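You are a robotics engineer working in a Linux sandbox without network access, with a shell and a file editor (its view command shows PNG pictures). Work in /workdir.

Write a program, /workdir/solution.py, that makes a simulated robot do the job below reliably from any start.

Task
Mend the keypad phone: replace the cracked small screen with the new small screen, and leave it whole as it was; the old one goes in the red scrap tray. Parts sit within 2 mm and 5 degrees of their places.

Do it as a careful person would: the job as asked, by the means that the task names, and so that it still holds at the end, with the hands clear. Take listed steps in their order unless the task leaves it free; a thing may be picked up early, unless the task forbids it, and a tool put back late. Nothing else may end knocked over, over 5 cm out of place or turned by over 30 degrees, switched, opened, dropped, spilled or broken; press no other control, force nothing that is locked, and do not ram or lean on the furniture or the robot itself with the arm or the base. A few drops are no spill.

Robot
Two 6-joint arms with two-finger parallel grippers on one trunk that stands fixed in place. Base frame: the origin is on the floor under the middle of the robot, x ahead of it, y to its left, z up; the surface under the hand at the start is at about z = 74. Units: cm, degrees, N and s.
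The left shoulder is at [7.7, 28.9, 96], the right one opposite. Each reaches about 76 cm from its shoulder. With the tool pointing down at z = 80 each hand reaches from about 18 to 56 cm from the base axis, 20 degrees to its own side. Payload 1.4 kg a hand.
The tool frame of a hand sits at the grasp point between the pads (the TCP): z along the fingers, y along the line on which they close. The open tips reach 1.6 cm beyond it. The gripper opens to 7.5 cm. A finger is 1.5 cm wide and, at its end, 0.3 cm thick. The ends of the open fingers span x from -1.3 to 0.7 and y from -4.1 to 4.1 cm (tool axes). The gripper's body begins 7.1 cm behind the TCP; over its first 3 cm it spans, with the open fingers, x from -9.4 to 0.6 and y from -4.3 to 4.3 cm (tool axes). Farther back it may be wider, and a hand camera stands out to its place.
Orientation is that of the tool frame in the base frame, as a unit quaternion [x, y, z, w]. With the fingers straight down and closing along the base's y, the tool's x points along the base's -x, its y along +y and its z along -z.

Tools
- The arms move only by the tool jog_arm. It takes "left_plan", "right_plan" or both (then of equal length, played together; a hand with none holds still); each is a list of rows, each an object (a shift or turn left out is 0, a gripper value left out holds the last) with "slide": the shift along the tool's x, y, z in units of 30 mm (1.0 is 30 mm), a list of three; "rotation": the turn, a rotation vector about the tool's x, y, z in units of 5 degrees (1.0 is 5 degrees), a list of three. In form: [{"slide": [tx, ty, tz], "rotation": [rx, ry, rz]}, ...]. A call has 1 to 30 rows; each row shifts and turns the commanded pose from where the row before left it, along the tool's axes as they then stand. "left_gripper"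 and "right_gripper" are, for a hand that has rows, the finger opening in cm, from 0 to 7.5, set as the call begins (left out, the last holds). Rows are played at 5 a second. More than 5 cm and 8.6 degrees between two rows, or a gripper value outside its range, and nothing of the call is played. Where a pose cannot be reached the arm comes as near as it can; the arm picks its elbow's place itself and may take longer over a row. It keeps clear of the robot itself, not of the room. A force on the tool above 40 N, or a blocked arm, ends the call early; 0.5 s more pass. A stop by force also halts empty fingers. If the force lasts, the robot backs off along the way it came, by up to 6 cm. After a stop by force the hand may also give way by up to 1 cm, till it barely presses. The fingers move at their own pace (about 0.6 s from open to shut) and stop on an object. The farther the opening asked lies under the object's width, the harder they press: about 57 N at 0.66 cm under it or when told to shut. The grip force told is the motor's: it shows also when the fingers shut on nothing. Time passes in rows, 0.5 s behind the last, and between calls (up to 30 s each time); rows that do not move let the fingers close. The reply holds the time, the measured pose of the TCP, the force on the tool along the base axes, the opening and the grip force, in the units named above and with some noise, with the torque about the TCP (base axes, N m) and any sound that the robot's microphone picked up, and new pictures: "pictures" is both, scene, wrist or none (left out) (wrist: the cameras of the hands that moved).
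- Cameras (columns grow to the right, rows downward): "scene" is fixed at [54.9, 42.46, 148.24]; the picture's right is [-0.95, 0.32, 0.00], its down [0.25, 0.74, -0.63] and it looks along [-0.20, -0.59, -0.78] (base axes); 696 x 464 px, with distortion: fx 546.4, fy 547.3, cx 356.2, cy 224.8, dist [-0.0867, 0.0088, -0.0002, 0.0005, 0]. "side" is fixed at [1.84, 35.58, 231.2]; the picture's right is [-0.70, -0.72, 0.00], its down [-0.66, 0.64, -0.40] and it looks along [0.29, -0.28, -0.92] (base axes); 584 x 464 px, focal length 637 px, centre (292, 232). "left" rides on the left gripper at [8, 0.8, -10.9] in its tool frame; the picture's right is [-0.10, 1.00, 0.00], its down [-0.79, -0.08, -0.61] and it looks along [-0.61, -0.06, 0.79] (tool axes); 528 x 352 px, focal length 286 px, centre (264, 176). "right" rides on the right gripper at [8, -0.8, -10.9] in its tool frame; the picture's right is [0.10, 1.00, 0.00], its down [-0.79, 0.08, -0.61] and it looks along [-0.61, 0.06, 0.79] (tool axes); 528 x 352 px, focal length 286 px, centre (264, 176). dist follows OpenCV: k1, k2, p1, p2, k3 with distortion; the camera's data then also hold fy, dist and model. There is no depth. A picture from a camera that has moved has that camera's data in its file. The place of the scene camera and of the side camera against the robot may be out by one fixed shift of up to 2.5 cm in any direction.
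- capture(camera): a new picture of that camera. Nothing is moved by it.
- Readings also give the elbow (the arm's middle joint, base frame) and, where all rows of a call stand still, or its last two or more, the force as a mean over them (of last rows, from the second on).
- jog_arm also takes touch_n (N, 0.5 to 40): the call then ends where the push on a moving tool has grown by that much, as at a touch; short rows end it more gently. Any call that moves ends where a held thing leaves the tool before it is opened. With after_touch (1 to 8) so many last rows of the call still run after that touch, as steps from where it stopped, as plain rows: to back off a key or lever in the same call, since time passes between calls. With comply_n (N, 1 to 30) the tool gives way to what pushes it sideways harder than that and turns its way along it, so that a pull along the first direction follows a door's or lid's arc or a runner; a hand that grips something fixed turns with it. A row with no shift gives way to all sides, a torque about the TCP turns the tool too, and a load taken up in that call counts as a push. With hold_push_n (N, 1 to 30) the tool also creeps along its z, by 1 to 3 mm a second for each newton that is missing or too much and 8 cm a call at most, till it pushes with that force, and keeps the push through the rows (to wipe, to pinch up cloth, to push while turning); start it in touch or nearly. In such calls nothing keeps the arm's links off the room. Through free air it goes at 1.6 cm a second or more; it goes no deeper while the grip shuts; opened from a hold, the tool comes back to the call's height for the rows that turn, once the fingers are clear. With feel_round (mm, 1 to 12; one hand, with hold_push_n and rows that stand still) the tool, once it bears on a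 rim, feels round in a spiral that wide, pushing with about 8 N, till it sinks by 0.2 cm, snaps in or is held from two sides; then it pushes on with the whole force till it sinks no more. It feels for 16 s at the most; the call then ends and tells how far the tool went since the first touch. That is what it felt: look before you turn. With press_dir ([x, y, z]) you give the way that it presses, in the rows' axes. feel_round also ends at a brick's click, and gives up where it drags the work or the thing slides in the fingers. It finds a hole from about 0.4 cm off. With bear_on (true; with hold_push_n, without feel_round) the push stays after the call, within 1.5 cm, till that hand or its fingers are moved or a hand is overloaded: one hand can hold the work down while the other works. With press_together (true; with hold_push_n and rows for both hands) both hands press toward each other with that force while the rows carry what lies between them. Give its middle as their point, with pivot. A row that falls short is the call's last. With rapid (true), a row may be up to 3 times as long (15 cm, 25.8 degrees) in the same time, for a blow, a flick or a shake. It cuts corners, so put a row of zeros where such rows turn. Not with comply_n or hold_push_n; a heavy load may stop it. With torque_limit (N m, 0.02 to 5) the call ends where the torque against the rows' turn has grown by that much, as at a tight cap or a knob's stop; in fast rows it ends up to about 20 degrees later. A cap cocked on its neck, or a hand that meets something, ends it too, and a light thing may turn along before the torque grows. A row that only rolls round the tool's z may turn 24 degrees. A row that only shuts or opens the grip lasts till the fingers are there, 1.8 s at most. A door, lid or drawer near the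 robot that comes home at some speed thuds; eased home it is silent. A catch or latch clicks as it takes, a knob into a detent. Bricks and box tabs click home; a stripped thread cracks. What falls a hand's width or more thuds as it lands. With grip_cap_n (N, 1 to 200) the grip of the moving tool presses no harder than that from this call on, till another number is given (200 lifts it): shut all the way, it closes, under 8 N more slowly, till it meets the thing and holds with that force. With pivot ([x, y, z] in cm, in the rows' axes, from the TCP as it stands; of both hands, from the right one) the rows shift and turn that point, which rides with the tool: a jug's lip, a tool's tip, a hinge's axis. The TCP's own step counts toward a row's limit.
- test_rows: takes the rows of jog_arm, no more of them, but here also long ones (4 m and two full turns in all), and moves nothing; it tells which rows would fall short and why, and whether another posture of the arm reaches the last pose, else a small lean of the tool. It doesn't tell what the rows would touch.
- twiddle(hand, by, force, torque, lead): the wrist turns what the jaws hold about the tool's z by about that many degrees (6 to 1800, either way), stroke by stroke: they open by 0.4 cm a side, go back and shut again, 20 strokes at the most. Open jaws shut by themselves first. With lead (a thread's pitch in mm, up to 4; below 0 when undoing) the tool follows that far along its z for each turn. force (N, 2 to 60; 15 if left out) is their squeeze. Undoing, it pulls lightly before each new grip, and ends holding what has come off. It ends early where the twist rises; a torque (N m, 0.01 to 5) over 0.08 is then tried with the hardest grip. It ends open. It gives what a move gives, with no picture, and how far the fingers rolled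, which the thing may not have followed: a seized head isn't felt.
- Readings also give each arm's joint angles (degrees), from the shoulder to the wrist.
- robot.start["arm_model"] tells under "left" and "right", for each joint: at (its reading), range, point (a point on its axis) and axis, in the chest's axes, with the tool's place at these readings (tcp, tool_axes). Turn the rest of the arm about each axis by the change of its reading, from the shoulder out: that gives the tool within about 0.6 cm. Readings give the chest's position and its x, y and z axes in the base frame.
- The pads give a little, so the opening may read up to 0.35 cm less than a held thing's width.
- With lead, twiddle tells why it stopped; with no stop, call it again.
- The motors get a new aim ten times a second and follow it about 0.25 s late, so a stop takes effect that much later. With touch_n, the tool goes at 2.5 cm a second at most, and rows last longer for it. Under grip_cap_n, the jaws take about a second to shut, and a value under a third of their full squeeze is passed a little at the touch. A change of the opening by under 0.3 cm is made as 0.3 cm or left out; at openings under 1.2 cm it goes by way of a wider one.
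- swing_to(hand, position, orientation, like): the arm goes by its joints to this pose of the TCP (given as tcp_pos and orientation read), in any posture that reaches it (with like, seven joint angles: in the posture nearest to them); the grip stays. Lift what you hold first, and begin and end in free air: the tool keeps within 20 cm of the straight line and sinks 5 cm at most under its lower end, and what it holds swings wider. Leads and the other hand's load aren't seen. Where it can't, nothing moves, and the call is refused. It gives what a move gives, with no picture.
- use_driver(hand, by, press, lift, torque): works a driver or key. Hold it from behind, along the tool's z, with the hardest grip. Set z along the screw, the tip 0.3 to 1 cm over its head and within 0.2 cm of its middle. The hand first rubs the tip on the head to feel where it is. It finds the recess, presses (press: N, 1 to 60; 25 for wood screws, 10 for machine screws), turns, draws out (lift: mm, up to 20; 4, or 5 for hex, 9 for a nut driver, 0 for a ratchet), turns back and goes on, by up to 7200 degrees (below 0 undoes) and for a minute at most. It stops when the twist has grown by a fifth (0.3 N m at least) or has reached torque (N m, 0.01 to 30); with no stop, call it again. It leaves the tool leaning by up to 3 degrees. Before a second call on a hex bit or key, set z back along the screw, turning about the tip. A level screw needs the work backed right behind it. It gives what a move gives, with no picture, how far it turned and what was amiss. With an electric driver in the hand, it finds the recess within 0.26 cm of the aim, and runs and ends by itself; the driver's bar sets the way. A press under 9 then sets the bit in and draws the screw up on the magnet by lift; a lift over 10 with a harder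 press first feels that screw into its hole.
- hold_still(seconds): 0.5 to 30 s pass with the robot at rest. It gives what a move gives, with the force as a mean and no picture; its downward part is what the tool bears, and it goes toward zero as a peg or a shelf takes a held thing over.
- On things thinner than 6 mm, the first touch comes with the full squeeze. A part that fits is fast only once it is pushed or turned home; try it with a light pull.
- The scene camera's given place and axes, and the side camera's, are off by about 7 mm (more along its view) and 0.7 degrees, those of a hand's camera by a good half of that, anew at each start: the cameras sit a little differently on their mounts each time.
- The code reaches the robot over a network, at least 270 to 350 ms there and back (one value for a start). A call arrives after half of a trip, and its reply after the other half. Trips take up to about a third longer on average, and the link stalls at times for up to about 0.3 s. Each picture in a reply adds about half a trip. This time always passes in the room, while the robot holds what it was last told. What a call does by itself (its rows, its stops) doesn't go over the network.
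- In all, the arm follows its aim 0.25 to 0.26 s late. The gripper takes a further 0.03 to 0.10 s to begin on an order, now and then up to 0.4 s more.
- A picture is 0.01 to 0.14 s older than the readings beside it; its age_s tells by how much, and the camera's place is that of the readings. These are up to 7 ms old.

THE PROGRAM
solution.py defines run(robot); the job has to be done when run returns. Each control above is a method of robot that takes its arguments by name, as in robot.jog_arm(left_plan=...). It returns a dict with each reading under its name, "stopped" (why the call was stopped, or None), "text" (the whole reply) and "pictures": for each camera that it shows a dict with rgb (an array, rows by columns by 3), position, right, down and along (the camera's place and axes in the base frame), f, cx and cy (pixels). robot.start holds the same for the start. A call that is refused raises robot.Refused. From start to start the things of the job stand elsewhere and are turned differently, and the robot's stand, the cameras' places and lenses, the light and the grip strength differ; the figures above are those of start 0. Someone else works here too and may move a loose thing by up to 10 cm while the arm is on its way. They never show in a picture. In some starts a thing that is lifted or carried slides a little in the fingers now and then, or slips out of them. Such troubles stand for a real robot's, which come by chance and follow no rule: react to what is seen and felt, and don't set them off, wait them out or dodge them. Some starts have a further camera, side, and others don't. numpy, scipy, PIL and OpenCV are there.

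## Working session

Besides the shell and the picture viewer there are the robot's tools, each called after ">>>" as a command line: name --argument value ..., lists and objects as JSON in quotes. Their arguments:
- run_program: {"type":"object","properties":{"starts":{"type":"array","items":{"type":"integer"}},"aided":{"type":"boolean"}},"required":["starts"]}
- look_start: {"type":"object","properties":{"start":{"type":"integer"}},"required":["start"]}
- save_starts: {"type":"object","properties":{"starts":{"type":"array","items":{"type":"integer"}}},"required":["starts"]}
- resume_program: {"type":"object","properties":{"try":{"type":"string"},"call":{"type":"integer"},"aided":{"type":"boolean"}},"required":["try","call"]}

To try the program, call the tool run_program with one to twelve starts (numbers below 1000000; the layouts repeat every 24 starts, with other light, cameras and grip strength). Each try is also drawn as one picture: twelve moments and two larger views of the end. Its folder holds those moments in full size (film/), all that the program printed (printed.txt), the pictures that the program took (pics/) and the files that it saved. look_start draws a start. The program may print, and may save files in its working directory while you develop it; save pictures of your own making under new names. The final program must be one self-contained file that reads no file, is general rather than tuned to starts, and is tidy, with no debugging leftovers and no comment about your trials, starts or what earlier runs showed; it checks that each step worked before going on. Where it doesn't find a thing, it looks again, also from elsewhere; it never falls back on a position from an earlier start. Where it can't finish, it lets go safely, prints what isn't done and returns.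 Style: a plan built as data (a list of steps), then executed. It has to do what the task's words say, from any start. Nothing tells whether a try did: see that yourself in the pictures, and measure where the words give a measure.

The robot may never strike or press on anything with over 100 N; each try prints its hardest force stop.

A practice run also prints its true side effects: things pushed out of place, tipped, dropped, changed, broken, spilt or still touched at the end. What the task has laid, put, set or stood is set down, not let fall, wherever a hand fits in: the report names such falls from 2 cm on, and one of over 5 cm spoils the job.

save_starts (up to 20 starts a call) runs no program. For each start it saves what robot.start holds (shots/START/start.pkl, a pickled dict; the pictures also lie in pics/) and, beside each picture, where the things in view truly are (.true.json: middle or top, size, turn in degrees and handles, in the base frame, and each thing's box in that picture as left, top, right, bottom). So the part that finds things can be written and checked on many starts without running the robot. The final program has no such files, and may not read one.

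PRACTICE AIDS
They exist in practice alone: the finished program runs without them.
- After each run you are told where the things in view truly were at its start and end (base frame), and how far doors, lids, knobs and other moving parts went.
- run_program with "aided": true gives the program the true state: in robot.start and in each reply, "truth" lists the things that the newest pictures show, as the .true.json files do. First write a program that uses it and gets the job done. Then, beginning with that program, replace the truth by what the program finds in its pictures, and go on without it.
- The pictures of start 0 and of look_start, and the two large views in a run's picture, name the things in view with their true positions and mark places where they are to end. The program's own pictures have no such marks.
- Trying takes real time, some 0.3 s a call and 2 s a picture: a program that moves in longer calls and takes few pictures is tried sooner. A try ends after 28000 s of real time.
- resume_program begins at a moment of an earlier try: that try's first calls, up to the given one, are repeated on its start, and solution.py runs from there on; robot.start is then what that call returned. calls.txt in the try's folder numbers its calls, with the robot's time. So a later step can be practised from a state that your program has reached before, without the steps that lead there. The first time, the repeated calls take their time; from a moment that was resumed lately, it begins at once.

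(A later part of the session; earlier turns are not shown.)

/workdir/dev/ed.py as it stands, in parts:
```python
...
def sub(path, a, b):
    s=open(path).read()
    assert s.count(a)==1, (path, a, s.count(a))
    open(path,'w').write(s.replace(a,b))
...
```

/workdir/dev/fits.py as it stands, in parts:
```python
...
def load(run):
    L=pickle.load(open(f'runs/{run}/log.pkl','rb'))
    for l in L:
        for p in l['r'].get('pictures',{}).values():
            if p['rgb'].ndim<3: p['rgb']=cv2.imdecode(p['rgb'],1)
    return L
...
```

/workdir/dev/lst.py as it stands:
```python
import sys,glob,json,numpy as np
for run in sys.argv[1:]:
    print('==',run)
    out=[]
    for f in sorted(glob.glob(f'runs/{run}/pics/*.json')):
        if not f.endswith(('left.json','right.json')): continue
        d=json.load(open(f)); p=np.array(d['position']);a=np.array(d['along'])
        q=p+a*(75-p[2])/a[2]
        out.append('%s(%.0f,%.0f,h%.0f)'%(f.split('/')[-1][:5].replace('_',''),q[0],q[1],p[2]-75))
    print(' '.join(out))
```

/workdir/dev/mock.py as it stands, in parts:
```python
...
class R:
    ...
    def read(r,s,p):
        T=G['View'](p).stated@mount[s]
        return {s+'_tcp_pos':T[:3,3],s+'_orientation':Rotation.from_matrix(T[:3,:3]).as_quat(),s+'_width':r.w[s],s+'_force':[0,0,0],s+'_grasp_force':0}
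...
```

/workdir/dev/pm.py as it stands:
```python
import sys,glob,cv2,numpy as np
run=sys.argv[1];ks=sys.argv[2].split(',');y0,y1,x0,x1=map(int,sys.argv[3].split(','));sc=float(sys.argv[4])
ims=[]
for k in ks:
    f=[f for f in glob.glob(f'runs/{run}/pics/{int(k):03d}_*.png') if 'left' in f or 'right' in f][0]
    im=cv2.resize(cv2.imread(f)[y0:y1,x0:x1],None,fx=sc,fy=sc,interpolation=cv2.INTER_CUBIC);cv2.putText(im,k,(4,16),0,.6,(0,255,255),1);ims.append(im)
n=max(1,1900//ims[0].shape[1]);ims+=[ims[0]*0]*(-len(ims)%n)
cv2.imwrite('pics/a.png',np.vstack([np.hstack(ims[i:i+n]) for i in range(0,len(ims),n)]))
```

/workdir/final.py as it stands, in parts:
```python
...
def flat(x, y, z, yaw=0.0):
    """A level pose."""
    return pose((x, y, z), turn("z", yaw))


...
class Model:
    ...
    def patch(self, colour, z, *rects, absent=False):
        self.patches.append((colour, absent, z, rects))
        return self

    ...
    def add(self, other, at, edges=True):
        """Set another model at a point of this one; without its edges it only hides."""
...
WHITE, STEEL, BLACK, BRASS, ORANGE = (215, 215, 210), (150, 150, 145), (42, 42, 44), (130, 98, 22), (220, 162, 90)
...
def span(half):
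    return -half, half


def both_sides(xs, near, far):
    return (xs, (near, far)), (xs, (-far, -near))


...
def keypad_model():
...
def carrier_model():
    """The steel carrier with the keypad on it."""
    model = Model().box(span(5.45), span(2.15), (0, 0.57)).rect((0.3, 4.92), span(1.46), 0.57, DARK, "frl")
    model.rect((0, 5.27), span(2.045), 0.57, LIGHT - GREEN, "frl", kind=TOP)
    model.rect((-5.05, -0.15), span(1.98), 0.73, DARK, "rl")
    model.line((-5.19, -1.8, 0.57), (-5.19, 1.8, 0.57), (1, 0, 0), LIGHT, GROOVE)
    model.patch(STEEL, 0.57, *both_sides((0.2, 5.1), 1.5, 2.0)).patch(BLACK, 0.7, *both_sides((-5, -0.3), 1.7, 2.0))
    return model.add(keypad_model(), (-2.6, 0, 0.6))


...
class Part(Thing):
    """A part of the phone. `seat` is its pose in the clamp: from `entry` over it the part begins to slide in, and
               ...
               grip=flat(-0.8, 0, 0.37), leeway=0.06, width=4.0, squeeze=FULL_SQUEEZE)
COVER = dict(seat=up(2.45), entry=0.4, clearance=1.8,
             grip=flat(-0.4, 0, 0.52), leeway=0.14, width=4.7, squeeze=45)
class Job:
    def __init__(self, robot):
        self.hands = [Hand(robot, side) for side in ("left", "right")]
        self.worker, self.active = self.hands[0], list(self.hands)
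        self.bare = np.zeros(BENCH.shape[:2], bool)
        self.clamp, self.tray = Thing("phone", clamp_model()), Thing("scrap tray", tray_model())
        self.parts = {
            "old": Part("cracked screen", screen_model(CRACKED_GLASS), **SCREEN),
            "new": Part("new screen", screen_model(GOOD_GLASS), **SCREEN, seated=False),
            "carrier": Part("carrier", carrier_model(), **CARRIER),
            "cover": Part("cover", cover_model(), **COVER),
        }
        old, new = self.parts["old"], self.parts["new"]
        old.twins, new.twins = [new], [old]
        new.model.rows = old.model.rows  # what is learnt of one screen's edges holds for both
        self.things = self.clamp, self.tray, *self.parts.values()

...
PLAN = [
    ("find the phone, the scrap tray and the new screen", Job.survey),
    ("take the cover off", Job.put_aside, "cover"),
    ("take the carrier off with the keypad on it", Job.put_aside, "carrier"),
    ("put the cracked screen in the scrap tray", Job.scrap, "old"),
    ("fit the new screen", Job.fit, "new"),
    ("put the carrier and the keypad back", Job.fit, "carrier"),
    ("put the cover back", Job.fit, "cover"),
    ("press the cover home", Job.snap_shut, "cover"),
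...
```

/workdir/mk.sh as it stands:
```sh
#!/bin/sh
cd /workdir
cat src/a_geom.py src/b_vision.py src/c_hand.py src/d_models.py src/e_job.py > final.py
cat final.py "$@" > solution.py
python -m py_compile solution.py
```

View /workdir/pics/a.png

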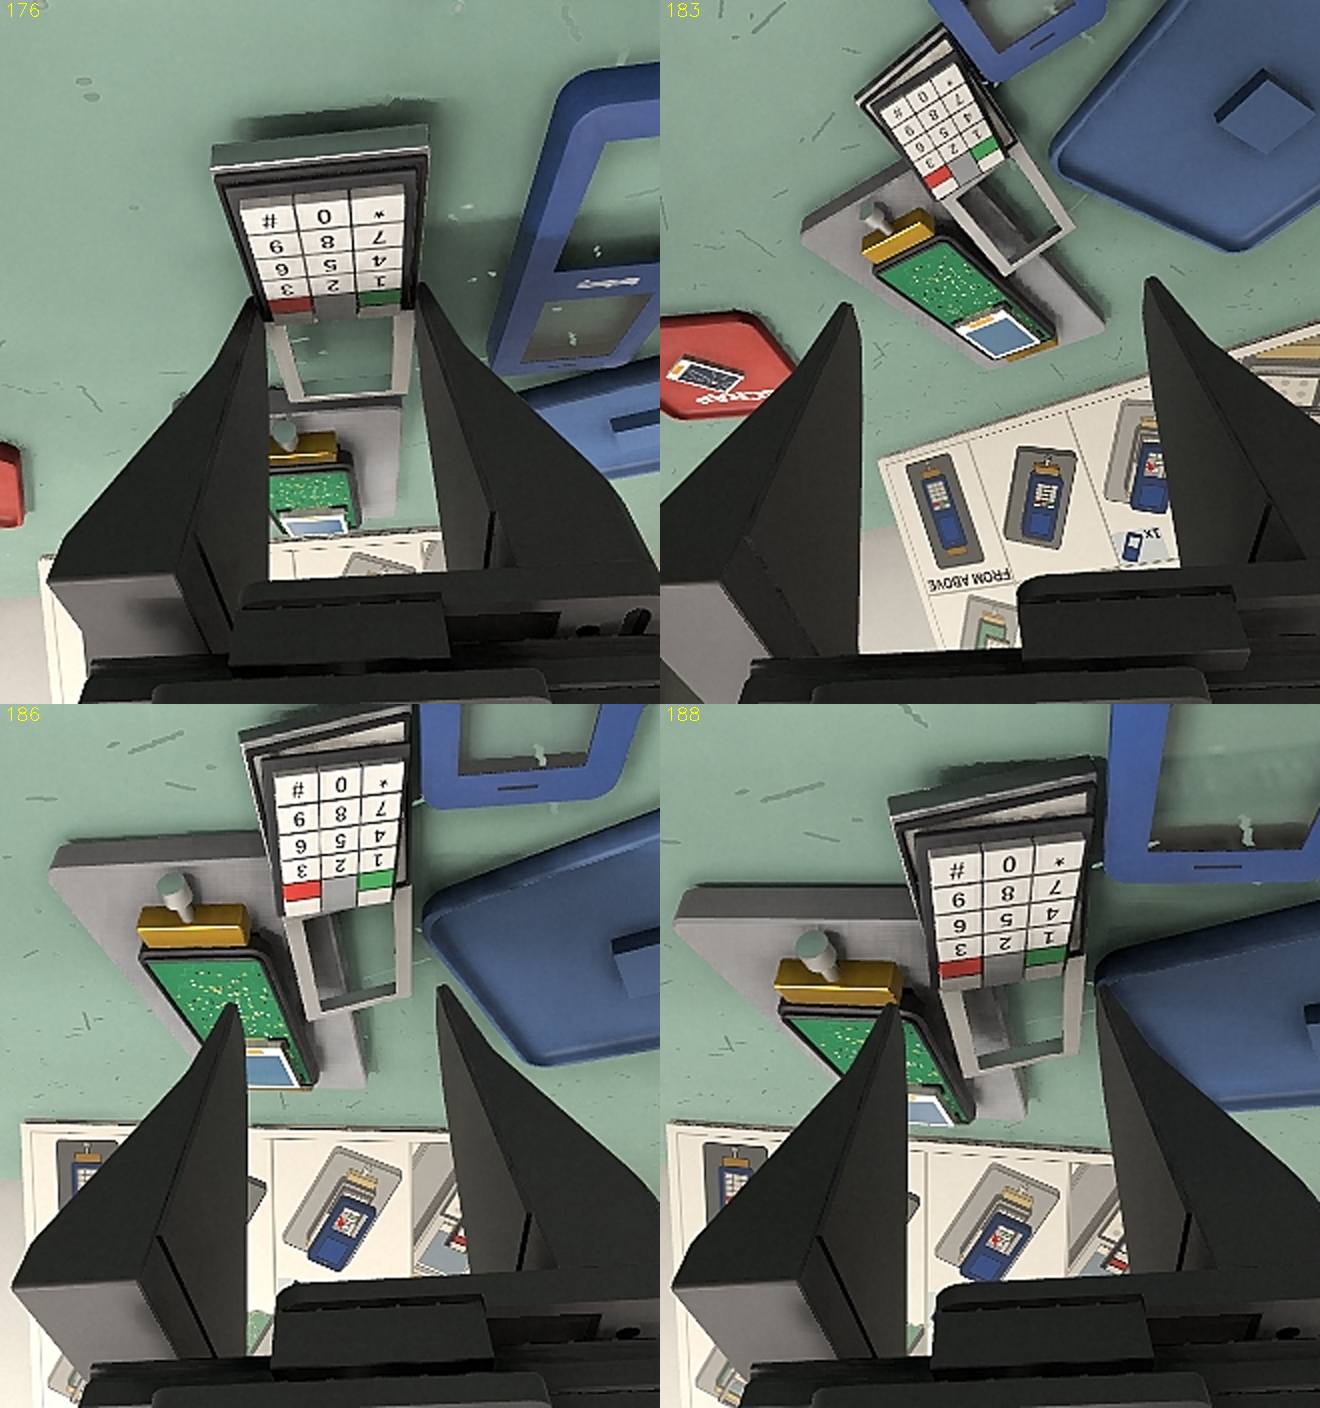

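```bash
cd /workdir && cp -r src src_v040 && cat dev/ed.py && python - <<'EOF'
exec(open('dev/ed.py').read())
sub(M, '''    """The steel carrier with the keypad on it."""
''', '')
sub(M, '''    model.patch(STEEL, 0.57, *both_sides((0.2, 5.1), 1.5, 2.0)).patch(BLACK, 0.7, *both_sides((-5, -0.3), 1.7, 2.0))
    return model.add(keypad_model(), (-2.6, 0, 0.6))
''', '''    model.patch(STEEL, 0.57, *both_sides((0.2, 5.1), 1.5, 2.0)).patch(BLACK, 0.7, *both_sides((-5, -0.3), 1.7, 2.0))
    return model.patch(WHITE, 0.6, ((-4.5, -0.7), span(1.4)))
''')
sub(J, '''COVER = dict(''', '''KEYPAD = dict(seat=flat(-2.6, 0, 3.1), entry=0.13, clearance=1.0,
              grip=flat(-0.4, 0, 0.3), leeway=0.08, width=3.05, squeeze=35)
COVER = dict(''')
sub(J, '''            "cover": Part(''', '''            "keypad": Part("keypad", keypad_model(), **KEYPAD),
            "cover": Part(''')
sub(J, '''    ("take the carrier off with the keypad on it", Job.put_aside, "carrier"),
''', '''    ("take the keypad off", Job.put_aside, "keypad"),
    ("take the carrier off", Job.put_aside, "carrier"),
''')
sub(J, '''    ("put the carrier and the keypad back", Job.fit, "carrier"),
''', '''    ("put the carrier back", Job.fit, "carrier"),
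    ("put the keypad back", Job.fit, "keypad"),
''')
EOF
cat > dev/short.py <<'EOF'
PLAN[:] = [p for p in PLAN if 'screen' not in p[0] or p is PLAN[0]]
TRIES = 2
EOF
./mk.sh dev/spy.py dev/short.py && echo ok
```

```text
V,H,M,J='src/b_vision.py','src/c_hand.py','src/d_models.py','src/e_job.py'
def sub(path, a, b):
    s=open(path).read()
    assert s.count(a)==1, (path, a, s.count(a))
    open(path,'w').write(s.replace(a,b))
def between(path,a,b,new):
    s=open(path).read();i=s.index(a);j=s.index(b,i)
    open(path,'w').write(s[:i]+new+s[j:])
ok
```

>>> run_program --starts '[0,1]' --aided true

```text
start 0: the program ran to its end; ended at 340 s after 235 calls; force stops 0; side effects: none; picture: runs/041_start0/film.png
truly, at the start (base frame, cm): new small screen middle [45.9, 14.4, 75.3], turned -119.0 degrees; steel carrier middle [51.0, -6.0, 76.9], turned -90.0 degrees; keypad middle [48.4, -6.0, 77.4], turned -90.0 degrees; keypad phone body middle [51.0, -6.0, 76.3], turned -90.0 degrees; blue phone cover middle [51.0, -6.0, 77.0], turned -90.0 degrees; cracked small screen middle [53.6, -6.0, 76.8], turned -90.0 degrees; red scrap tray top [51.7, -27.1, 74.4], turned -114.0 degrees; blue parts tray middle [45.9, 14.4, 74.5], turned -119.0 degrees; red scrap tray middle [51.7, -27.1, 74.5], turned -114.0 degrees; phone clamp middle [51.0, -6.0, 75.2], turned -90.0 degrees
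truly, at the end (base frame, cm): new small screen middle [45.9, 14.4, 75.3], turned -119.0 degrees; steel carrier middle [51.0, -6.0, 76.9], turned -90.0 degrees; keypad middle [48.4, -6.0, 77.4], turned -90.0 degrees; keypad phone body middle [51.0, -6.0, 76.3], turned -90.0 degrees; blue phone cover middle [51.0, -6.0, 77.0], turned -90.0 degrees; cracked small screen middle [53.6, -6.0, 76.8], turned -90.0 degrees; red scrap tray top [51.7, -27.1, 74.4], turned -114.0 degrees; blue parts tray middle [45.9, 14.4, 74.5], turned -119.0 degrees; red scrap tray middle [51.7, -27.1, 74.5], turned -114.0 degrees; phone clamp middle [51.0, -6.0, 75.2], turned -90.0 degrees
The phone is mended.

start 1: the program ran to its end; ended at 243 s after 170 calls; force stops 0; side effects: none; picture: runs/041_start1/film.png
truly, at the start (base frame, cm): new small screen middle [45.0, 26.5, 75.3], turned -55.0 degrees; steel carrier middle [51.0, 4.0, 76.9], turned -90.0 degrees; keypad middle [48.4, 4.0, 77.4], turned -90.0 degrees; keypad phone body middle [51.0, 4.0, 76.3], turned -90.0 degrees; blue phone cover middle [51.0, 4.0, 77.0], turned -90.0 degrees; cracked small screen middle [53.6, 4.0, 76.8], turned -90.0 degrees; red scrap tray top [49.3, -20.8, 74.4], turned -79.0 degrees; blue parts tray middle [45.0, 26.5, 74.5], turned -55.0 degrees; phone clamp middle [51.0, 4.0, 75.2], turned -90.0 degrees; red scrap tray middle [49.3, -20.8, 74.5], turned -79.0 degrees
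truly, at the end (base frame, cm): new small screen middle [45.0, 26.5, 75.3], turned -55.0 degrees; steel carrier middle [51.0, 4.0, 76.9], turned -90.0 degrees; keypad middle [34.5, 7.5, 74.3], turned -89.0 degrees; keypad phone body middle [51.0, 4.0, 76.3], turned -90.0 degrees; blue phone cover middle [35.6, 14.5, 74.5], turned -89.0 degrees; cracked small screen middle [53.6, 4.0, 76.8], turned -90.0 degrees; red scrap tray top [49.3, -20.8, 74.4], turned -79.0 degrees; blue parts tray middle [45.0, 26.5, 74.5], turned -55.0 degrees; red scrap tray middle [49.3, -20.8, 74.5], turned -79.0 degrees; phone clamp middle [51.0, 4.0, 75.2], turned -90.0 degrees
put the carrier back: the carrier does not sit right
put the carrier back: the carrier does not sit right
Not done: put the carrier back; put the keypad back; put the cover back; press the cover home
```

```bash
cd /workdir && sed -n '/put_aside\|pick left keypad\|pick right keypad/,$p' runs/041_start1/trace.txt | cut -c1-210 | sed -n '1,200p' | awk '/keypad/{f=1} f' | head -90; python dev/lst.py 041_start1
```

```text
#47 == pick left keypad 
#49 see phone 0.82  at [51.38  3.53 74.   -0.01  0.01 -0.59] tip/cracked screen [-5.14  0.2   4.17] tip/keypad [0.06 0.2  3.51] 
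#51 see phone 0.82  tip/cracked screen [-5.27  0.02  1.9 ] tip/keypad [-0.07  0.02  1.24] 
#53 see phone 0.77  tip/cracked screen [-5.36 -0.02  0.81] tip/keypad [-0.16 -0.02  0.15] 
#55 see phone 0.76  tip/cracked screen [-5.24 -0.1   0.77] tip/keypad [-0.04 -0.1   0.11] 
#57 see phone 0.74  tip/cracked screen [-5.24 -0.08  0.7 ] tip/keypad [-0.04 -0.08  0.04] 
#58 grip 3.5 31.9
#61 see phone 0.77  tip/cracked screen [-5.36 -0.01  0.61] tip/keypad [-0.16 -0.01 -0.05] 
#63 see phone 0.72  tip/cracked screen [-5.2  -0.09  0.67] tip/keypad [-0.   -0.09  0.01] 
#64 grip 2.98 32.4
#66 held keypad 0.97  [-0.16 -0.02 -0.1   0.01  0.    0.18] w 2.98 true [48.5, 4.0, 78.2] 0.0 0
#66 == set_down left keypad 
#68 held keypad 1.00  [-0.18 -0.03 -0.09 -0.03 -0.11  0.22] w 2.98 true [34.5, 7.4, 75.9] 1.0 1
#69    TEXT ['stopped in row 9 (left hand): the force on the tool changed by as much as was asked; the c'] [0.0, -0.4, 1.7]
#70 held keypad 0.99  [-0.19 -0.03 -0.08 -0.06 -0.13  0.25] w 2.98 true [34.5, 7.5, 74.3] 1.0 0
#75 see keypad 1.00 tip [ 0.32  0.36  3.36 -0.14 -0.23 -0.36] at [34.79  6.96 74.01  0.    0.    0.38] true [34.5, 7.5, 74.3] 1.0 0
#77 free [34.25  0.25]
#77 == pick left carrier 
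#79 see phone 0.65  at [51.31  3.41 74.   -0.03  0.01 -0.65] tip/carrier [0.07 0.24 3.6 ] 
#81 see phone 0.83  tip/carrier [ 0.07 -0.11  1.28] 
#83 see phone 0.91  tip/carrier [-0.06 -0.1   0.07] 
#85 see phone 0.94  tip/carrier [-0.03 -0.08  0.03] 
#86 grip 3.95 54.5
#88 held carrier 0.87  [ 0.07 -0.03 -0.01 -0.27 -0.12  0.11] w 3.95 true [50.9, 4.0, 77.8] 0.0 0
#88 == set_down left carrier 
#90 held carrier 0.98  [ 0.07 -0.02  0.   -0.26 -0.2   0.13] w 3.95 true [33.9, 1.0, 75.9] 1.0 0
#91    TEXT ['stopped in row 9 (left hand): the force on the tool changed by as much as was asked; the c'] [0.4, 0.8, 0.3]
#92 held carrier 1.00  [ 0.07 -0.02 -0.01 -0.25 -0.03  0.13] w 3.95 true [34.0, 0.8, 74.4] 1.0 0
#97 see carrier 1.00 tip [-0.1   0.22  3.5   0.22  0.07 -0.25] at [34.32  0.36 74.04 -0.    0.01  0.19] true [34.0, 0.9, 74.4] 1.0 0
#97 == pick left carrier 
#99 see carrier 1.00 tip [ 0.03  0.05  3.67  0.   -0.12  0.1 ] at [34.34  0.39 74.03 -0.    0.01  0.25] true [34.0, 0.9, 74.4] 1.0 0
#101 see carrier 1.00 tip [ 0.07  0.02  1.33  0.16 -0.06  0.28] at [34.34  0.4  74.03 -0.01  0.01  0.24] true [34.0, 0.9, 74.4] 1.0 0
#103 see carrier 0.99 tip [ 0.1  -0.01 -0.01  0.11 -0.09 -0.17] at [34.35  0.4  74.03 -0.01  0.01  0.23] true [34.0, 0.9, 74.4] 1.0 0
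#104 grip 3.97 54.9
#106 held carrier 1.00  [-0.08 -0.02  0.02 -0.12 -0.08  0.11] w 3.97 true [34.0, 0.9, 75.5] 1.0 0
#106 == insert left carrier
#108 held carrier 0.71  [-0.03 -0.   -0.03 -0.11 -0.27  0.01] w 3.97 true [49.7, 9.2, 78.4] 0.0 0
#108 see phone 0.93  at [51.57  3.56 74.   -0.02  0.01 -0.33] carrier [-1.23  5.21  1.41 -0.19 -0.4  -0.2 ] F [-2.1, 0.2, -0.2] 
#110 held carrier 0.93  [-0.07 -0.02  0.   -0.14 -0.08  0.08] w 3.97 true [51.2, 4.2, 78.1] 0.0 1
#110 see phone 0.94  carrier [0.21 0.18 1.16 0.11 0.11 0.07] F [-1.9, 1.6, 0.8] 
#112 held carrier 0.92  [-0.11 -0.03  0.03 -0.15  0.12  0.27] w 3.97 true [50.9, 4.1, 77.4] 0.0 1
#112 see phone 0.91  carrier [-0.12  0.07  0.5   0.15  0.49  0.15] F [-0.3, -0.3, 0.6] 
#114 held carrier 0.87  [-0.07 -0.02 -0.   -0.15 -0.07  0.19] w 3.97 true [50.9, 4.1, 77.1] 0.0 0
#114 see phone 0.91  carrier [-0.1   0.09  0.21  0.05  0.13  0.09] F [1.1, -0.8, -0.6] 
#116 held carrier 0.84  [-0.12 -0.03  0.04 -0.17  0.2   0.28] w 3.97 true [50.9, 4.0, 77.2] 0.0 0
#116 see phone 0.91  carrier [-0.16  0.02  0.33  0.1   0.43  0.1 ] F [0.8, -0.4, -1.3] 
#118 held carrier 0.90  [-0.09 -0.03  0.02 -0.17  0.02  0.16] w 3.97 true [51.0, 3.9, 77.4] 0.0 0
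#118 see phone 0.94  carrier [ 0.03 -0.06  0.44 -0.08 -0.01  0.03] F [-1.5, 2.0, 1.3] 
#120 held carrier 0.88  [-0.09 -0.03  0.01 -0.19 -0.03  0.09] w 3.97 true [51.1, 3.9, 77.1] 0.0 0
#120 see phone 0.90  carrier [ 0.12 -0.1   0.14 -0.16 -0.36 -0.01] F [-0.3, -0.6, 5.0] 
#122 held carrier 0.90  [-0.08 -0.03  0.01 -0.21  0.01  0.08] w 3.97 true [51.0, 4.0, 77.2] 0.0 0
#122 see phone 0.89  carrier [ 0.   -0.03  0.33 -0.01 -0.1  -0.04] F [0.6, -1.4, -1.7] 
#124 held carrier 0.81  [-0.15 -0.04  0.06 -0.23  0.22  0.22] w 3.97 true [51.0, 4.0, 77.0] 0.0 0
#124 see phone 0.93  carrier [-0.03 -0.05  0.15 -0.08  0.14  0.09] F [-2.6, 1.1, 2.6] 
#126 held carrier 0.75  [-0.22 -0.05  0.12 -0.26  0.46  0.29] w 3.97 true [51.0, 4.0, 76.9] 0.0 0
#126 see phone 0.95  carrier [-0.08 -0.06  0.1  -0.03  0.35  0.16] F [-2.6, 0.9, 4.3] 
#131 see phone 0.91  
#131 see carrier 0.67 tip [ 0.5  -0.04  3.55 -0.11 -1.73 -0.45] seat [-0.34 -0.07  0.37  0.34  1.76  0.4 ] true [51.0, 4.0, 76.9] 0.0 0
#131 !!TROUBLE the carrier does not sit right
#131 == pick left carrier 
#133 see carrier 0.41 tip [-0.04  0.08  3.7   0.06 -0.26 -0.05] at [51.23  3.47 76.87  0.32  1.77  0.05] true [51.0, 4.0, 76.9] 0.0 0
#135 see carrier 0.66 tip [ 0.12  0.04  1.34 -0.04 -0.15  0.02] at [51.21  3.48 76.87  0.32  1.76  0.04] true [51.0, 4.0, 76.9] 0.0 0
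#137 see carrier 0.52 tip [ 0.02  0.07  0.14 -0.18 -0.2   0.03] at [51.21  3.48 76.87  0.32  1.75  0.03] true [51.0, 4.0, 76.9] 0.0 0
#139 see carrier 0.69 tip [ 0.1  -0.08  0.09  0.16  0.26 -0.02] at [51.21  3.48 76.87  0.32  1.74  0.04] true [51.0, 4.0, 76.9] 0.0 0
#143 see carrier 0.38 tip [ 0.07 -0.05 -0.12  0.01 -0.22 -0.11] at [51.2   3.47 76.86  0.32  1.75  0.05] true [51.0, 4.0, 76.9] 0.0 0
#145 see carrier 0.36 tip [-0.07 -0.04 -0.1   0.04 -0.19 -0.17] at [51.19  3.47 76.86  0.32  1.75  0.08] true [51.0, 4.0, 76.9] 0.0 0
#147 see carrier 0.60 tip [ 0.   -0.05  0.04 -0.04 -0.22 -0.17] at [51.2   3.47 76.86  0.32  1.75  0.11] true [51.0, 4.0, 76.9] 0.0 0
#148 grip 3.95 55.2
#150 held carrier 0.44  [ 0.57 -0.03 -0.14 -0.84 -2.34 -0.19] w 3.95 true [51.0, 3.9, 78.2] 0.0 0
#150 == insert left carrier
#152 held carrier 0.85  [ 0.6  -0.02 -0.17 -0.82 -2.4  -0.38] w 3.95 true [49.7, 9.6, 77.8] 0.0 1
#152 see phone 0.95  at [51.61  3.64 74.   -0.03  0.   -0.37] carrier [-1.23  5.62  0.89  0.08  0.5  -0.  ] F [-2.5, 0.9, -0.2] 
#154 held carrier 0.93  [ 0.57 -0.03 -0.14 -0.83 -2.31 -0.24] w 3.95 true [51.0, 4.1, 78.4] 0.0 1
#154 see phone 0.94  carrier [ 0.05  0.06  1.44 -0.23  0.58 -0.22] F [-0.8, 0.8, -0.6] 
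#156 held carrier 0.92  [ 0.58 -0.04 -0.15 -0.84 -2.28 -0.22] w 3.95 true [51.0, 3.9, 77.6] 0.0 0
#156 see phone 0.92  carrier [ 0.07 -0.07  0.68 -0.05  0.02  0.14] F [-0.3, -0.4, 0.3] 
#158 held carrier 0.92  [ 0.63 -0.03 -0.19 -0.85 -2.46 -0.32] w 3.95 true [50.8, 4.1, 77.3] 0.0 0
#158 see phone 0.97  carrier [-0.12  0.07  0.29  0.16  0.03  0.05] F [2.8, -2.3, 0.0] 
#160 held carrier 0.90  [ 0.6  -0.04 -0.17 -0.86 -2.36 -0.23] w 3.95 true [51.0, 3.9, 77.6] 0.0 0
#160 see phone 0.96  carrier [ 0.09 -0.09  0.62 -0.08 -0.08  0.08] F [-0.2, -0.4, -0.2] 
#162 held carrier 0.92  [ 0.59 -0.04 -0.16 -0.87 -2.3  -0.22] w 3.95 true [50.9, 4.0, 77.4] 0.0 0
#162 see phone 0.95  carrier [-0.05 -0.02  0.46  0.12  0.08  0.16] F [1.3, -0.7, -0.4] 
#164 held carrier 0.78  [ 0.63 -0.03 -0.19 -0.88 -2.51 -0.29] w 3.95 true [51.0, 4.0, 76.9] 0.0 0
#164 see phone 0.96  carrier [ 0.06 -0.03 -0.06 -0.06 -0.36  0.01] F [-1.6, 1.1, 2.1] 
#169 see phone 0.96  
#169 see carrier 0.66 tip [-0.21  0.02  3.38  1.15  1.81  0.46] seat [-0.41 -0.02 -0.13 -0.36  0.24 -0.22] true [51.0, 4.0, 76.9] 0.0 0
#169 !!TROUBLE the carrier does not sit right
== 041_start1
000l(49,15,h37) 000r(47,-5,h38) 004l(70,1,h27) 006l(64,-5,h20) 009l(70,1,h27) 011l(71,28,h27) 014l(58,24,h15) 018r(64,14,h19) 020r(63,18,h20) 023r(74,0,h27) 025r(66,-15,h18) 029l(64,-3,h19) 032l(65,-6,h20) 034l(52,3,h24) 037l(64,3,h14) 039l(60,3,h12) 041l(58,3,h11) 045l(60,3,h12) 048l(40,14,h10) 050l(38,14,h8) 056l(43,14,h11) 059l(52,3,h25) 061l(62,3,h15) 064l(58,3,h12) 066l(56,3,h11) 068l(56,3,h11) 071l(56,3,h11) 076l(56,3,h11) 078l(56,3,h11) 082l(58,3,h12) 084l(40,7,h10) 087l(37,7,h8) 092l(43,7,h11) 095l(52,3,h25) 097l(63,3,h14) 100l(59,3,h12) 102l(57,3,h11) 104l(57,3,h11) 108l(59,3,h12) 110l(38,0,h10) 113l(36,0,h8) 118l(42,0,h12) 121l(42,0,h12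) 123l(38,0,h9) 125l(36,0,h8) 129l(38,0,h9) 131l(58,8,h12) 133l(59,3,h12) 135l(58,3,h11) 138l(57,3,h11) 140l(58,3,h11) 142l(58,3,h11) 144l(58,3,h11) 147l(58,3,h11) 149l(57,3,h11) 151l(57,3,h10) 157l(64,3,h15) 159l(63,3,h15) 161l(59,3,h13) 163l(57,3,h11) 165l(57,3,h11) 168l(56,3,h11) 170l(56,3,h11) 172l(56,3,h11) 174l(56,3,h11) 177l(58,3,h12) 180l(56,9,h12) 182l(58,3,h13) 184l(57,3,h12) 186l(57,3,h12) 188l(57,3,h12) 191l(57,3,h12) 193l(56,3,h11) 198l(61,3,h14)
```

```bash
cd /workdir && python dev/pm.py 041_start1 068,097,102,110,121,157 0,260,130,400 2.3
```

```text
(no output)
```

View /workdir/pics/a.png

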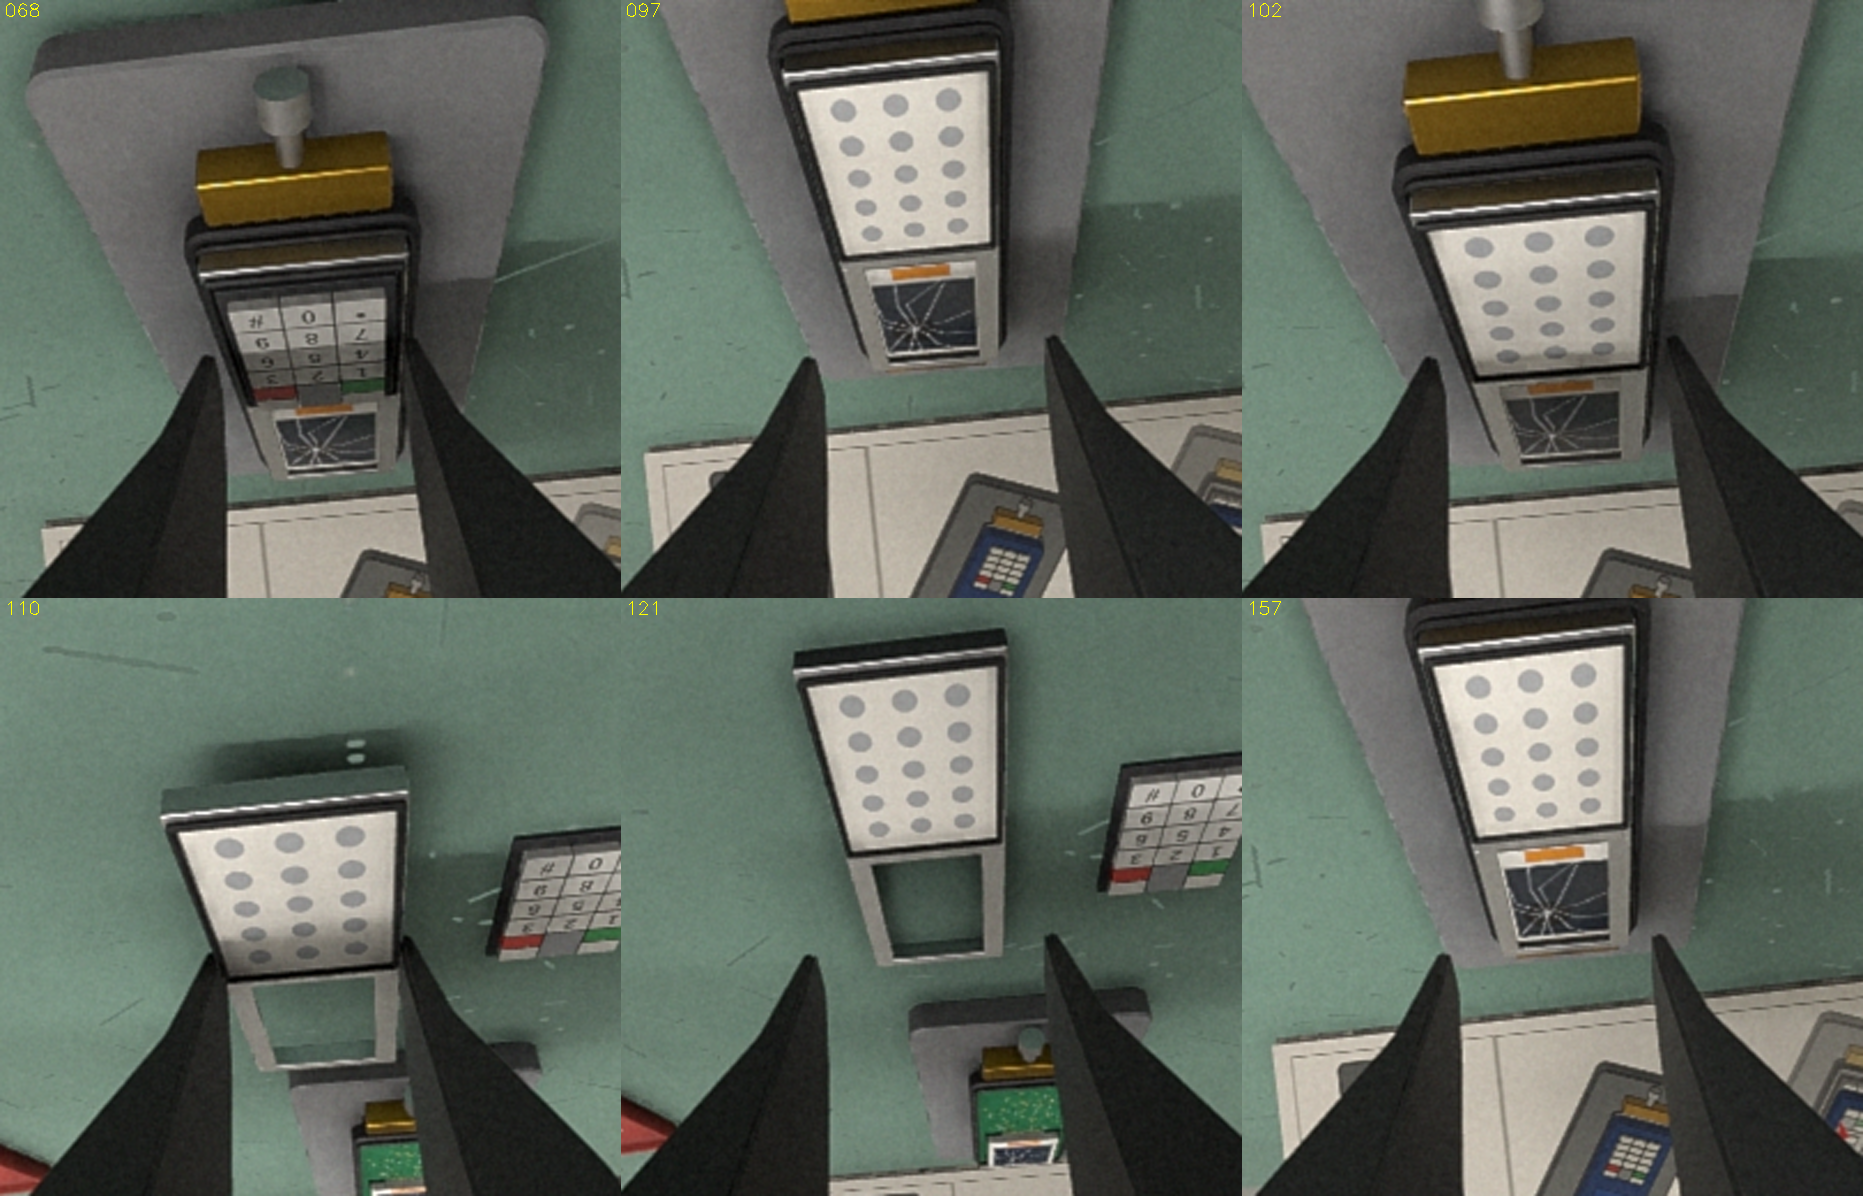

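```bash
cd /workdir && cat dev/ortho.py | head -40; cat dev/replay.py | head -50; python - <<'EOF'
import pickle
L=pickle.load(open('runs/041_start1/log.pkl','rb'))
for t in L[96]['r']['truth']: print(t)
EOF
awk '/keypad/{f=1} f' runs/041_start0/trace.txt | grep -v "see phone.*tip/c" | cut -c1-190 | grep -n "keypad\|grip" | head -60
```

```text
import sys;sys.path.insert(0,'dev')
from fits import *
def ortho(v,T,xs,ys,z,k=40,grid=True):
    X,Y=np.meshgrid(np.arange(xs[1],xs[0],-1/k),np.arange(ys[1],ys[0],-1/k),indexing='ij')
    px=v.pixels(apply(T,np.dstack([X,Y,0*X+z]))).astype(np.float32)
    im=np.clip(cv2.remap(v.rgb,px,None,cv2.INTER_CUBIC),0,255).astype(np.uint8)
    if grid:
        for x in np.arange(np.ceil(xs[0]*2)/2,xs[1],.5):
            for y in np.arange(np.ceil(ys[0]*2)/2,ys[1],.5):
                cv2.circle(im,(int(round((ys[1]-y)*k)),int(round((xs[1]-x)*k))),2 if x%1==0 and y%1==0 else 1,(255,255,0) if x==0 or y==0 else (255,0,255),-1)
    return im
if __name__=='__main__':
    ims,lab=[],[]
    x0,x1,y0,y1,z,k=map(float,sys.argv[2].split(','))
    for item in sys.argv[1].split(','):
        run,c=item.split(':');L=load(run)
        for c in c.split('+'):
            c=int(c);v=view_at(L,c);ims.append(ortho(v,L[c-1]['fits'][int(sys.argv[3]) if len(sys.argv)>3 else -1]['T'],(x0,x1),(y0,y1),z,k));lab.append('%s %d'%(run,c))
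    mont(ims,max(1,2000//ims[0].shape[1]),'pics/a.png',1,lab)
import pickle,sys,json
run,a,b,cap=sys.argv[1],int(sys.argv[2]),int(sys.argv[3]),float(sys.argv[4])
L=pickle.load(open(f'runs/{run}/log.pkl','rb'))
calls=[(l['call'],json.loads(json.dumps(l['kw'],default=float))) for l in L[a:b]]
for c,k in calls:
    if 'grip_cap_n' in k: k['grip_cap_n']=cap
open('solution.py','w').write('CALLS=%r\n'%calls+'''
def run(robot):
    for c,k in CALLS:
        r=getattr(robot,c)(**k)
        s='left' if 'left_plan' in k else 'right'
        if c!='capture': print(r['clock'],r[s+'_tcp_pos'],r[s+'_width'],r[s+'_grasp_force'],r['stopped'])
''')
{'name': 'new small screen', 'centre': [45.0, 26.5, 75.3], 'size': [3.2, 4.1, 0.5], 'yaw': -55.0, 'tilt': 0, 'foot_top_z': [75.1, 75.6]}
{'name': 'steel carrier', 'centre': [34.0, 0.9, 74.4], 'size': [4.1, 10.5, 0.8], 'yaw': -89.0, 'tilt': 0, 'foot_top_z': [74.0, 74.8]}
{'name': 'keypad', 'centre': [34.5, 7.5, 74.3], 'size': [3.6, 4.6, 0.5], 'yaw': -89.0, 'tilt': 0, 'foot_top_z': [74.0, 74.5]}
{'name': 'keypad phone body', 'centre': [51.0, 4.0, 76.3], 'size': [4.8, 11.2, 0.9], 'yaw': -90.0, 'tilt': 0, 'foot_top_z': [75.8, 76.7]}
{'name': 'blue phone cover', 'centre': [35.6, 14.5, 74.5], 'size': [4.8, 11.2, 1.0], 'yaw': -89.0, 'tilt': 0, 'foot_top_z': [74.0, 75.0]}
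{'name': 'cracked small screen', 'centre': [53.6, 4.0, 76.8], 'size': [3.2, 4.1, 0.5], 'yaw': -90.0, 'tilt': 0, 'foot_top_z': [76.5, 77.0]}
{'name': 'red scrap tray', 'top': [49.3, -20.8, 74.4], 'size': [11.4, 12.4], 'yaw': -79.0}
{'name': 'phone clamp', 'centre': [51.0, 4.0, 75.2], 'size': [9.0, 17.0, 2.4], 'yaw': -90.0, 'tilt': 0, 'foot_top_z': [74.0, 76.3]}
{'name': 'red scrap tray', 'centre': [49.3, -20.8, 74.5], 'size': [12.0, 13.0, 1.1], 'yaw': -79.0, 'tilt': 0, 'foot_top_z': [74.0, 75.1]}
{'name': 'blue parts tray', 'centre': [45.0, 26.5, 74.5], 'size': [13.0, 13.0, 1.1], 'yaw': -55.0, 'tilt': 0, 'foot_top_z': [74.0, 75.1]}
{'name': 'keypad phone leaflet', 'centre': [74.5, 10.6, 87.3], 'size': [42.0, 19.3, 26.5], 'yaw': -87.0, 'tilt': 0, 'foot_top_z': [74.0, 100.5]}
1:#44 == pick right keypad 
2:#51 grip 3.46 33.5
3:#59 grip 3.5 33.1
4:#63 grip 3.22 32.3
5:#71 grip 2.97 34.0
6:#73 held keypad 0.97  [ 0.04  0.01 -0.14  0.18 -0.38 -0.16] w 2.97 true [48.3, -6.1, 78.1] 0.0 0
7:#73 == set_down right keypad 
8:#75 held keypad 0.99  [ 0.04  0.01 -0.14  0.18 -0.41 -0.18] w 2.97 true [35.4, -21.8, 75.8] 0.0 0
10:#77 held keypad 0.99  [ 0.04  0.01 -0.14  0.18 -0.41 -0.18] w 2.97 true [35.5, -21.8, 74.3] 0.0 0
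11:#82 see keypad 1.00 tip [-0.06  0.17  3.43  0.22  0.23  0.25] at [ 35.8  -20.59  73.99  -0.     0.    -0.01] true [35.5, -21.8, 74.3] 0.0 0
14:#91 grip 3.95 56.5
25:#109 grip 3.95 56.9
74:#160 == pick right keypad 
75:#162 see keypad 1.00 tip [ 0.01  0.15  3.63  0.48 -0.21 -0.05] at [ 35.92 -20.64  73.99  -0.    -0.    -0.07] true [35.5, -21.8, 74.3] 0.0 0
76:#164 see keypad 1.00 tip [ 0.01  0.02  1.22  0.02  0.23 -0.23] at [ 35.92 -20.63  73.99  -0.    -0.    -0.07] true [35.5, -21.8, 74.3] 0.0 0
77:#166 see keypad 1.00 tip [ 0.08  0.03  0.05  0.01  0.17 -0.13] at [ 35.92 -20.64  73.99  -0.    -0.    -0.08] true [35.5, -21.8, 74.3] 0.0 0
78:#167 grip 3.46 33.3
79:#170 see keypad 0.99 tip [-0.08 -0.06  0.1  -0.08  0.19  0.05] at [ 35.92 -20.63  73.99  -0.    -0.    -0.07] true [35.5, -21.8, 74.3] 0.0 0
80:#171 grip 3.25 32.0
81:#174 see keypad 0.99 tip [-0.04 -0.11  0.13 -0.01  0.24  0.03] at [ 35.92 -20.62  73.99  -0.    -0.    -0.07] true [35.6, -21.7, 74.3] 0.0 0
82:#175 grip 2.97 33.6
83:#177 held keypad 0.99  [ 0.04  0.02 -0.09  0.16 -0.01 -0.04] w 2.97 true [35.5, -21.8, 75.2] 0.0 0
84:#177 == insert right keypad
85:#179 held keypad 0.97  [ 0.04  0.01 -0.09  0.18 -0.09 -0.07] w 2.97 true [47.4, -11.2, 78.6] 0.0 0
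86:#179 see phone 0.84  at [51.51 -4.84 74.08 -0.02 -0.03 -0.35] keypad [-1.02 -5.1   1.15 -0.04 -0.35  0.04] F [0.6, -0.1, 1.1] 
87:#181 held keypad 0.97  [ 0.05  0.01 -0.09  0.19 -0.06 -0.11] w 2.97 true [48.3, -6.1, 78.4] 0.0 0
88:#181 see phone 0.86  keypad [-0.11 -0.13  0.98  0.3  -0.06  0.26] F [-1.8, -0.9, -0.5] 
89:#183 held keypad 0.97  [ 0.05  0.01 -0.09  0.2  -0.09 -0.14] w 2.97 true [48.4, -6.0, 77.9] 0.0 0
90:#183 see phone 0.85  keypad [ 0.    0.    0.45  0.12  0.11 -0.11] F [-0.7, -1.4, 0.2] 
91:#185 held keypad 0.97  [ 0.05  0.01 -0.09  0.2  -0.13 -0.17] w 2.97 true [48.4, -6.0, 77.4] 0.0 0
92:#185 see phone 0.79  keypad [ 0.02  0.01  0.01  0.19 -0.14 -0.14] F [-1.5, -0.8, 4.8] 
94:#190 see keypad 1.00 tip [-0.05  0.03  3.05  0.01  0.23 -0.1 ] seat [ 0.   -0.01 -0.    0.01 -0.09  0.1 ] true [48.4, -6.0, 77.4] 0.0 0
99:#197 grip 4.69 45.1
122:#224 grip 0.0 5.1
```

```bash
cd /workdir && cat dev/slide.py; grep -l "left the tool" runs/*/trace.txt | wc -l; for f in $(grep -l "left the tool" runs/*/trace.txt); do awk -v f=$f '/^#[0-9]+ held /{h=$0} /== /{s=$0} /TEXT.*left the tool/{print f, "|", s, "|", substr(h,1,90), "|", $1,$3,$4,$5,$6}' $f; done | cut -c1-230
```

```text
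import re,glob,sys
import numpy as np
np.set_printoptions(precision=2,suppress=True)
n=0
for f in sorted(sum((glob.glob('runs/%s_start*/trace.txt'%p) for p in sys.argv[1:]),[])):
    prev=None
    for t in open(f):
        if '== pick' in t: prev=None; n+=1
        m=re.match(r'#(\d+) held ([a-z ]+) ([\d.]+) (NONE)? ?\[([^\]]*)\] w ([\d.]+)',t)
        if m:
            v=np.array(list(map(float,m.group(5).split())))
            if prev is not None and (np.abs(v-prev[0])[:3].max()>0.09 or np.abs(v-prev[0])[3:].max()>1.5):
                print(f[5:-10],m.group(1),m.group(2),m.group(3),prev[1],v-prev[0],m.group(6))
            prev=v,m.group(1)
print(n,'picks')
7
runs/011_start23/trace.txt | #38 == pick left carrier | #33 held cover 1.00 [-0.   -0.   -0.    0.01 -0.23 -0.04] w 4.69 true [32.1, 12.0, 74.5] 1 | #46 ['stopped in row 4
runs/016_start11/trace.txt | #140 == insert right carrier | #140 held carrier 0.78  [-0.03  0.01  0.07 -0.3  -0.11 -0.07] w 3.98 true [44.9, -32.0, 75 | #141 ['stopped in row 8
runs/019_start24/trace.txt | #75 == set_down right carrier  | #75 held carrier 0.73  [-0.1  -0.   -0.02  0.03  0.29  0.14] w 3.98 true [51.0, -6.0, 77.9 | #76 ['stopped in row 5
runs/025_start44/trace.txt | #137 == insert right carrier | #147 held carrier 0.79  [ 0.02 -0.01  0.03  0.23 -0.52  0.06] w 3.94 true [51.0, -6.0, 77. | #149 ['stopped in row 3
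runs/032_start189/trace.txt | #150 == insert left carrier | #150 held carrier 0.70  [ 0.04 -0.    0.01 -0.34 -0.17 -0.28] w 3.94  | #151 ['stopped in row 8
runs/039_start239/trace.txt | #60 == set_down left carrier  | #60 held carrier 0.89  [ 0.03 -0.03  0.05 -0.2   0.14  0.06] w 3.95  | #61 ['stopped in row 9
runs/040_start239/trace.txt | #146 == insert left carrier | #146 held carrier 0.98  [-0.01 -0.02  0.01 -0.   -0.36 -0.07] w 3.95  | #147 ['stopped in row 9
```

```bash
cd /workdir && python dev/slide.py '02[4-9]' '03*' '040' | tail -50; for r in 040_start239:147 039_start239:61 032_start189:151 019_start24:76 016_start11:141; do python - $r <<'EOF'
import sys,pickle,numpy as np
run,k=sys.argv[1].split(':');k=int(k)
L=pickle.load(open(f'runs/{run}/log.pkl','rb'))
l=L[k-1];s='left' if 'left_plan' in l['kw'] else 'right'
rows=l['kw'][s+'_plan']
print(run,[round(float(np.linalg.norm(r['slide'])*3),2) for r in rows])
print('   t',[L[i]['r'].get('clock') for i in range(k-5,k)],'w',l['r'][s+'_width'],L[k-2]['r'].get(s+'_tcp_pos'),l['r'][s+'_tcp_pos'])
EOF
done
```

```text
474 picks
040_start239 [1.23, 1.23, 0.55, 1.58, 2.36, 2.79, 2.79, 2.36, 1.58, 0.55, 0.0]
   t [None, 232.9, 234.6, None, 237.6] w 0.0 None [47.02, 8.89, 79.85]
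039_start239 [0.08, 0.49, 1.41, 2.17, 2.66, 2.83, 2.66, 2.17, 1.41, 0.49, 1.15, 1.15]
   t [None, 99.5, 101.2, None, 104.2] w 0.0 None [36.1, 6.37, 79.66]
032_start189 [1.25, 1.25, 0.56, 1.6, 2.39, 2.82, 2.82, 2.39, 1.6, 0.56, 0.0]
   t [None, 232.8, 234.4, None, 237.3] w 0.0 None [44.89, 8.04, 80.46]
019_start24 [0.02, 1.04, 2.5, 2.5, 1.04]
   t [None, 121.0, 122.6, None, 125.3] w 2.0 None [43.58, -7.11, 80.38]
016_start11 [1.26, 1.26, 1.95, 1.95, 1.95, 1.95, 1.95, 1.95, 1.95, 1.95, 1.95, 1.95, 1.95, 0.0]
   t [None, 225.1, 226.8, None, 229.7] w 2.0 None [46.5, -22.2, 79.98]
```

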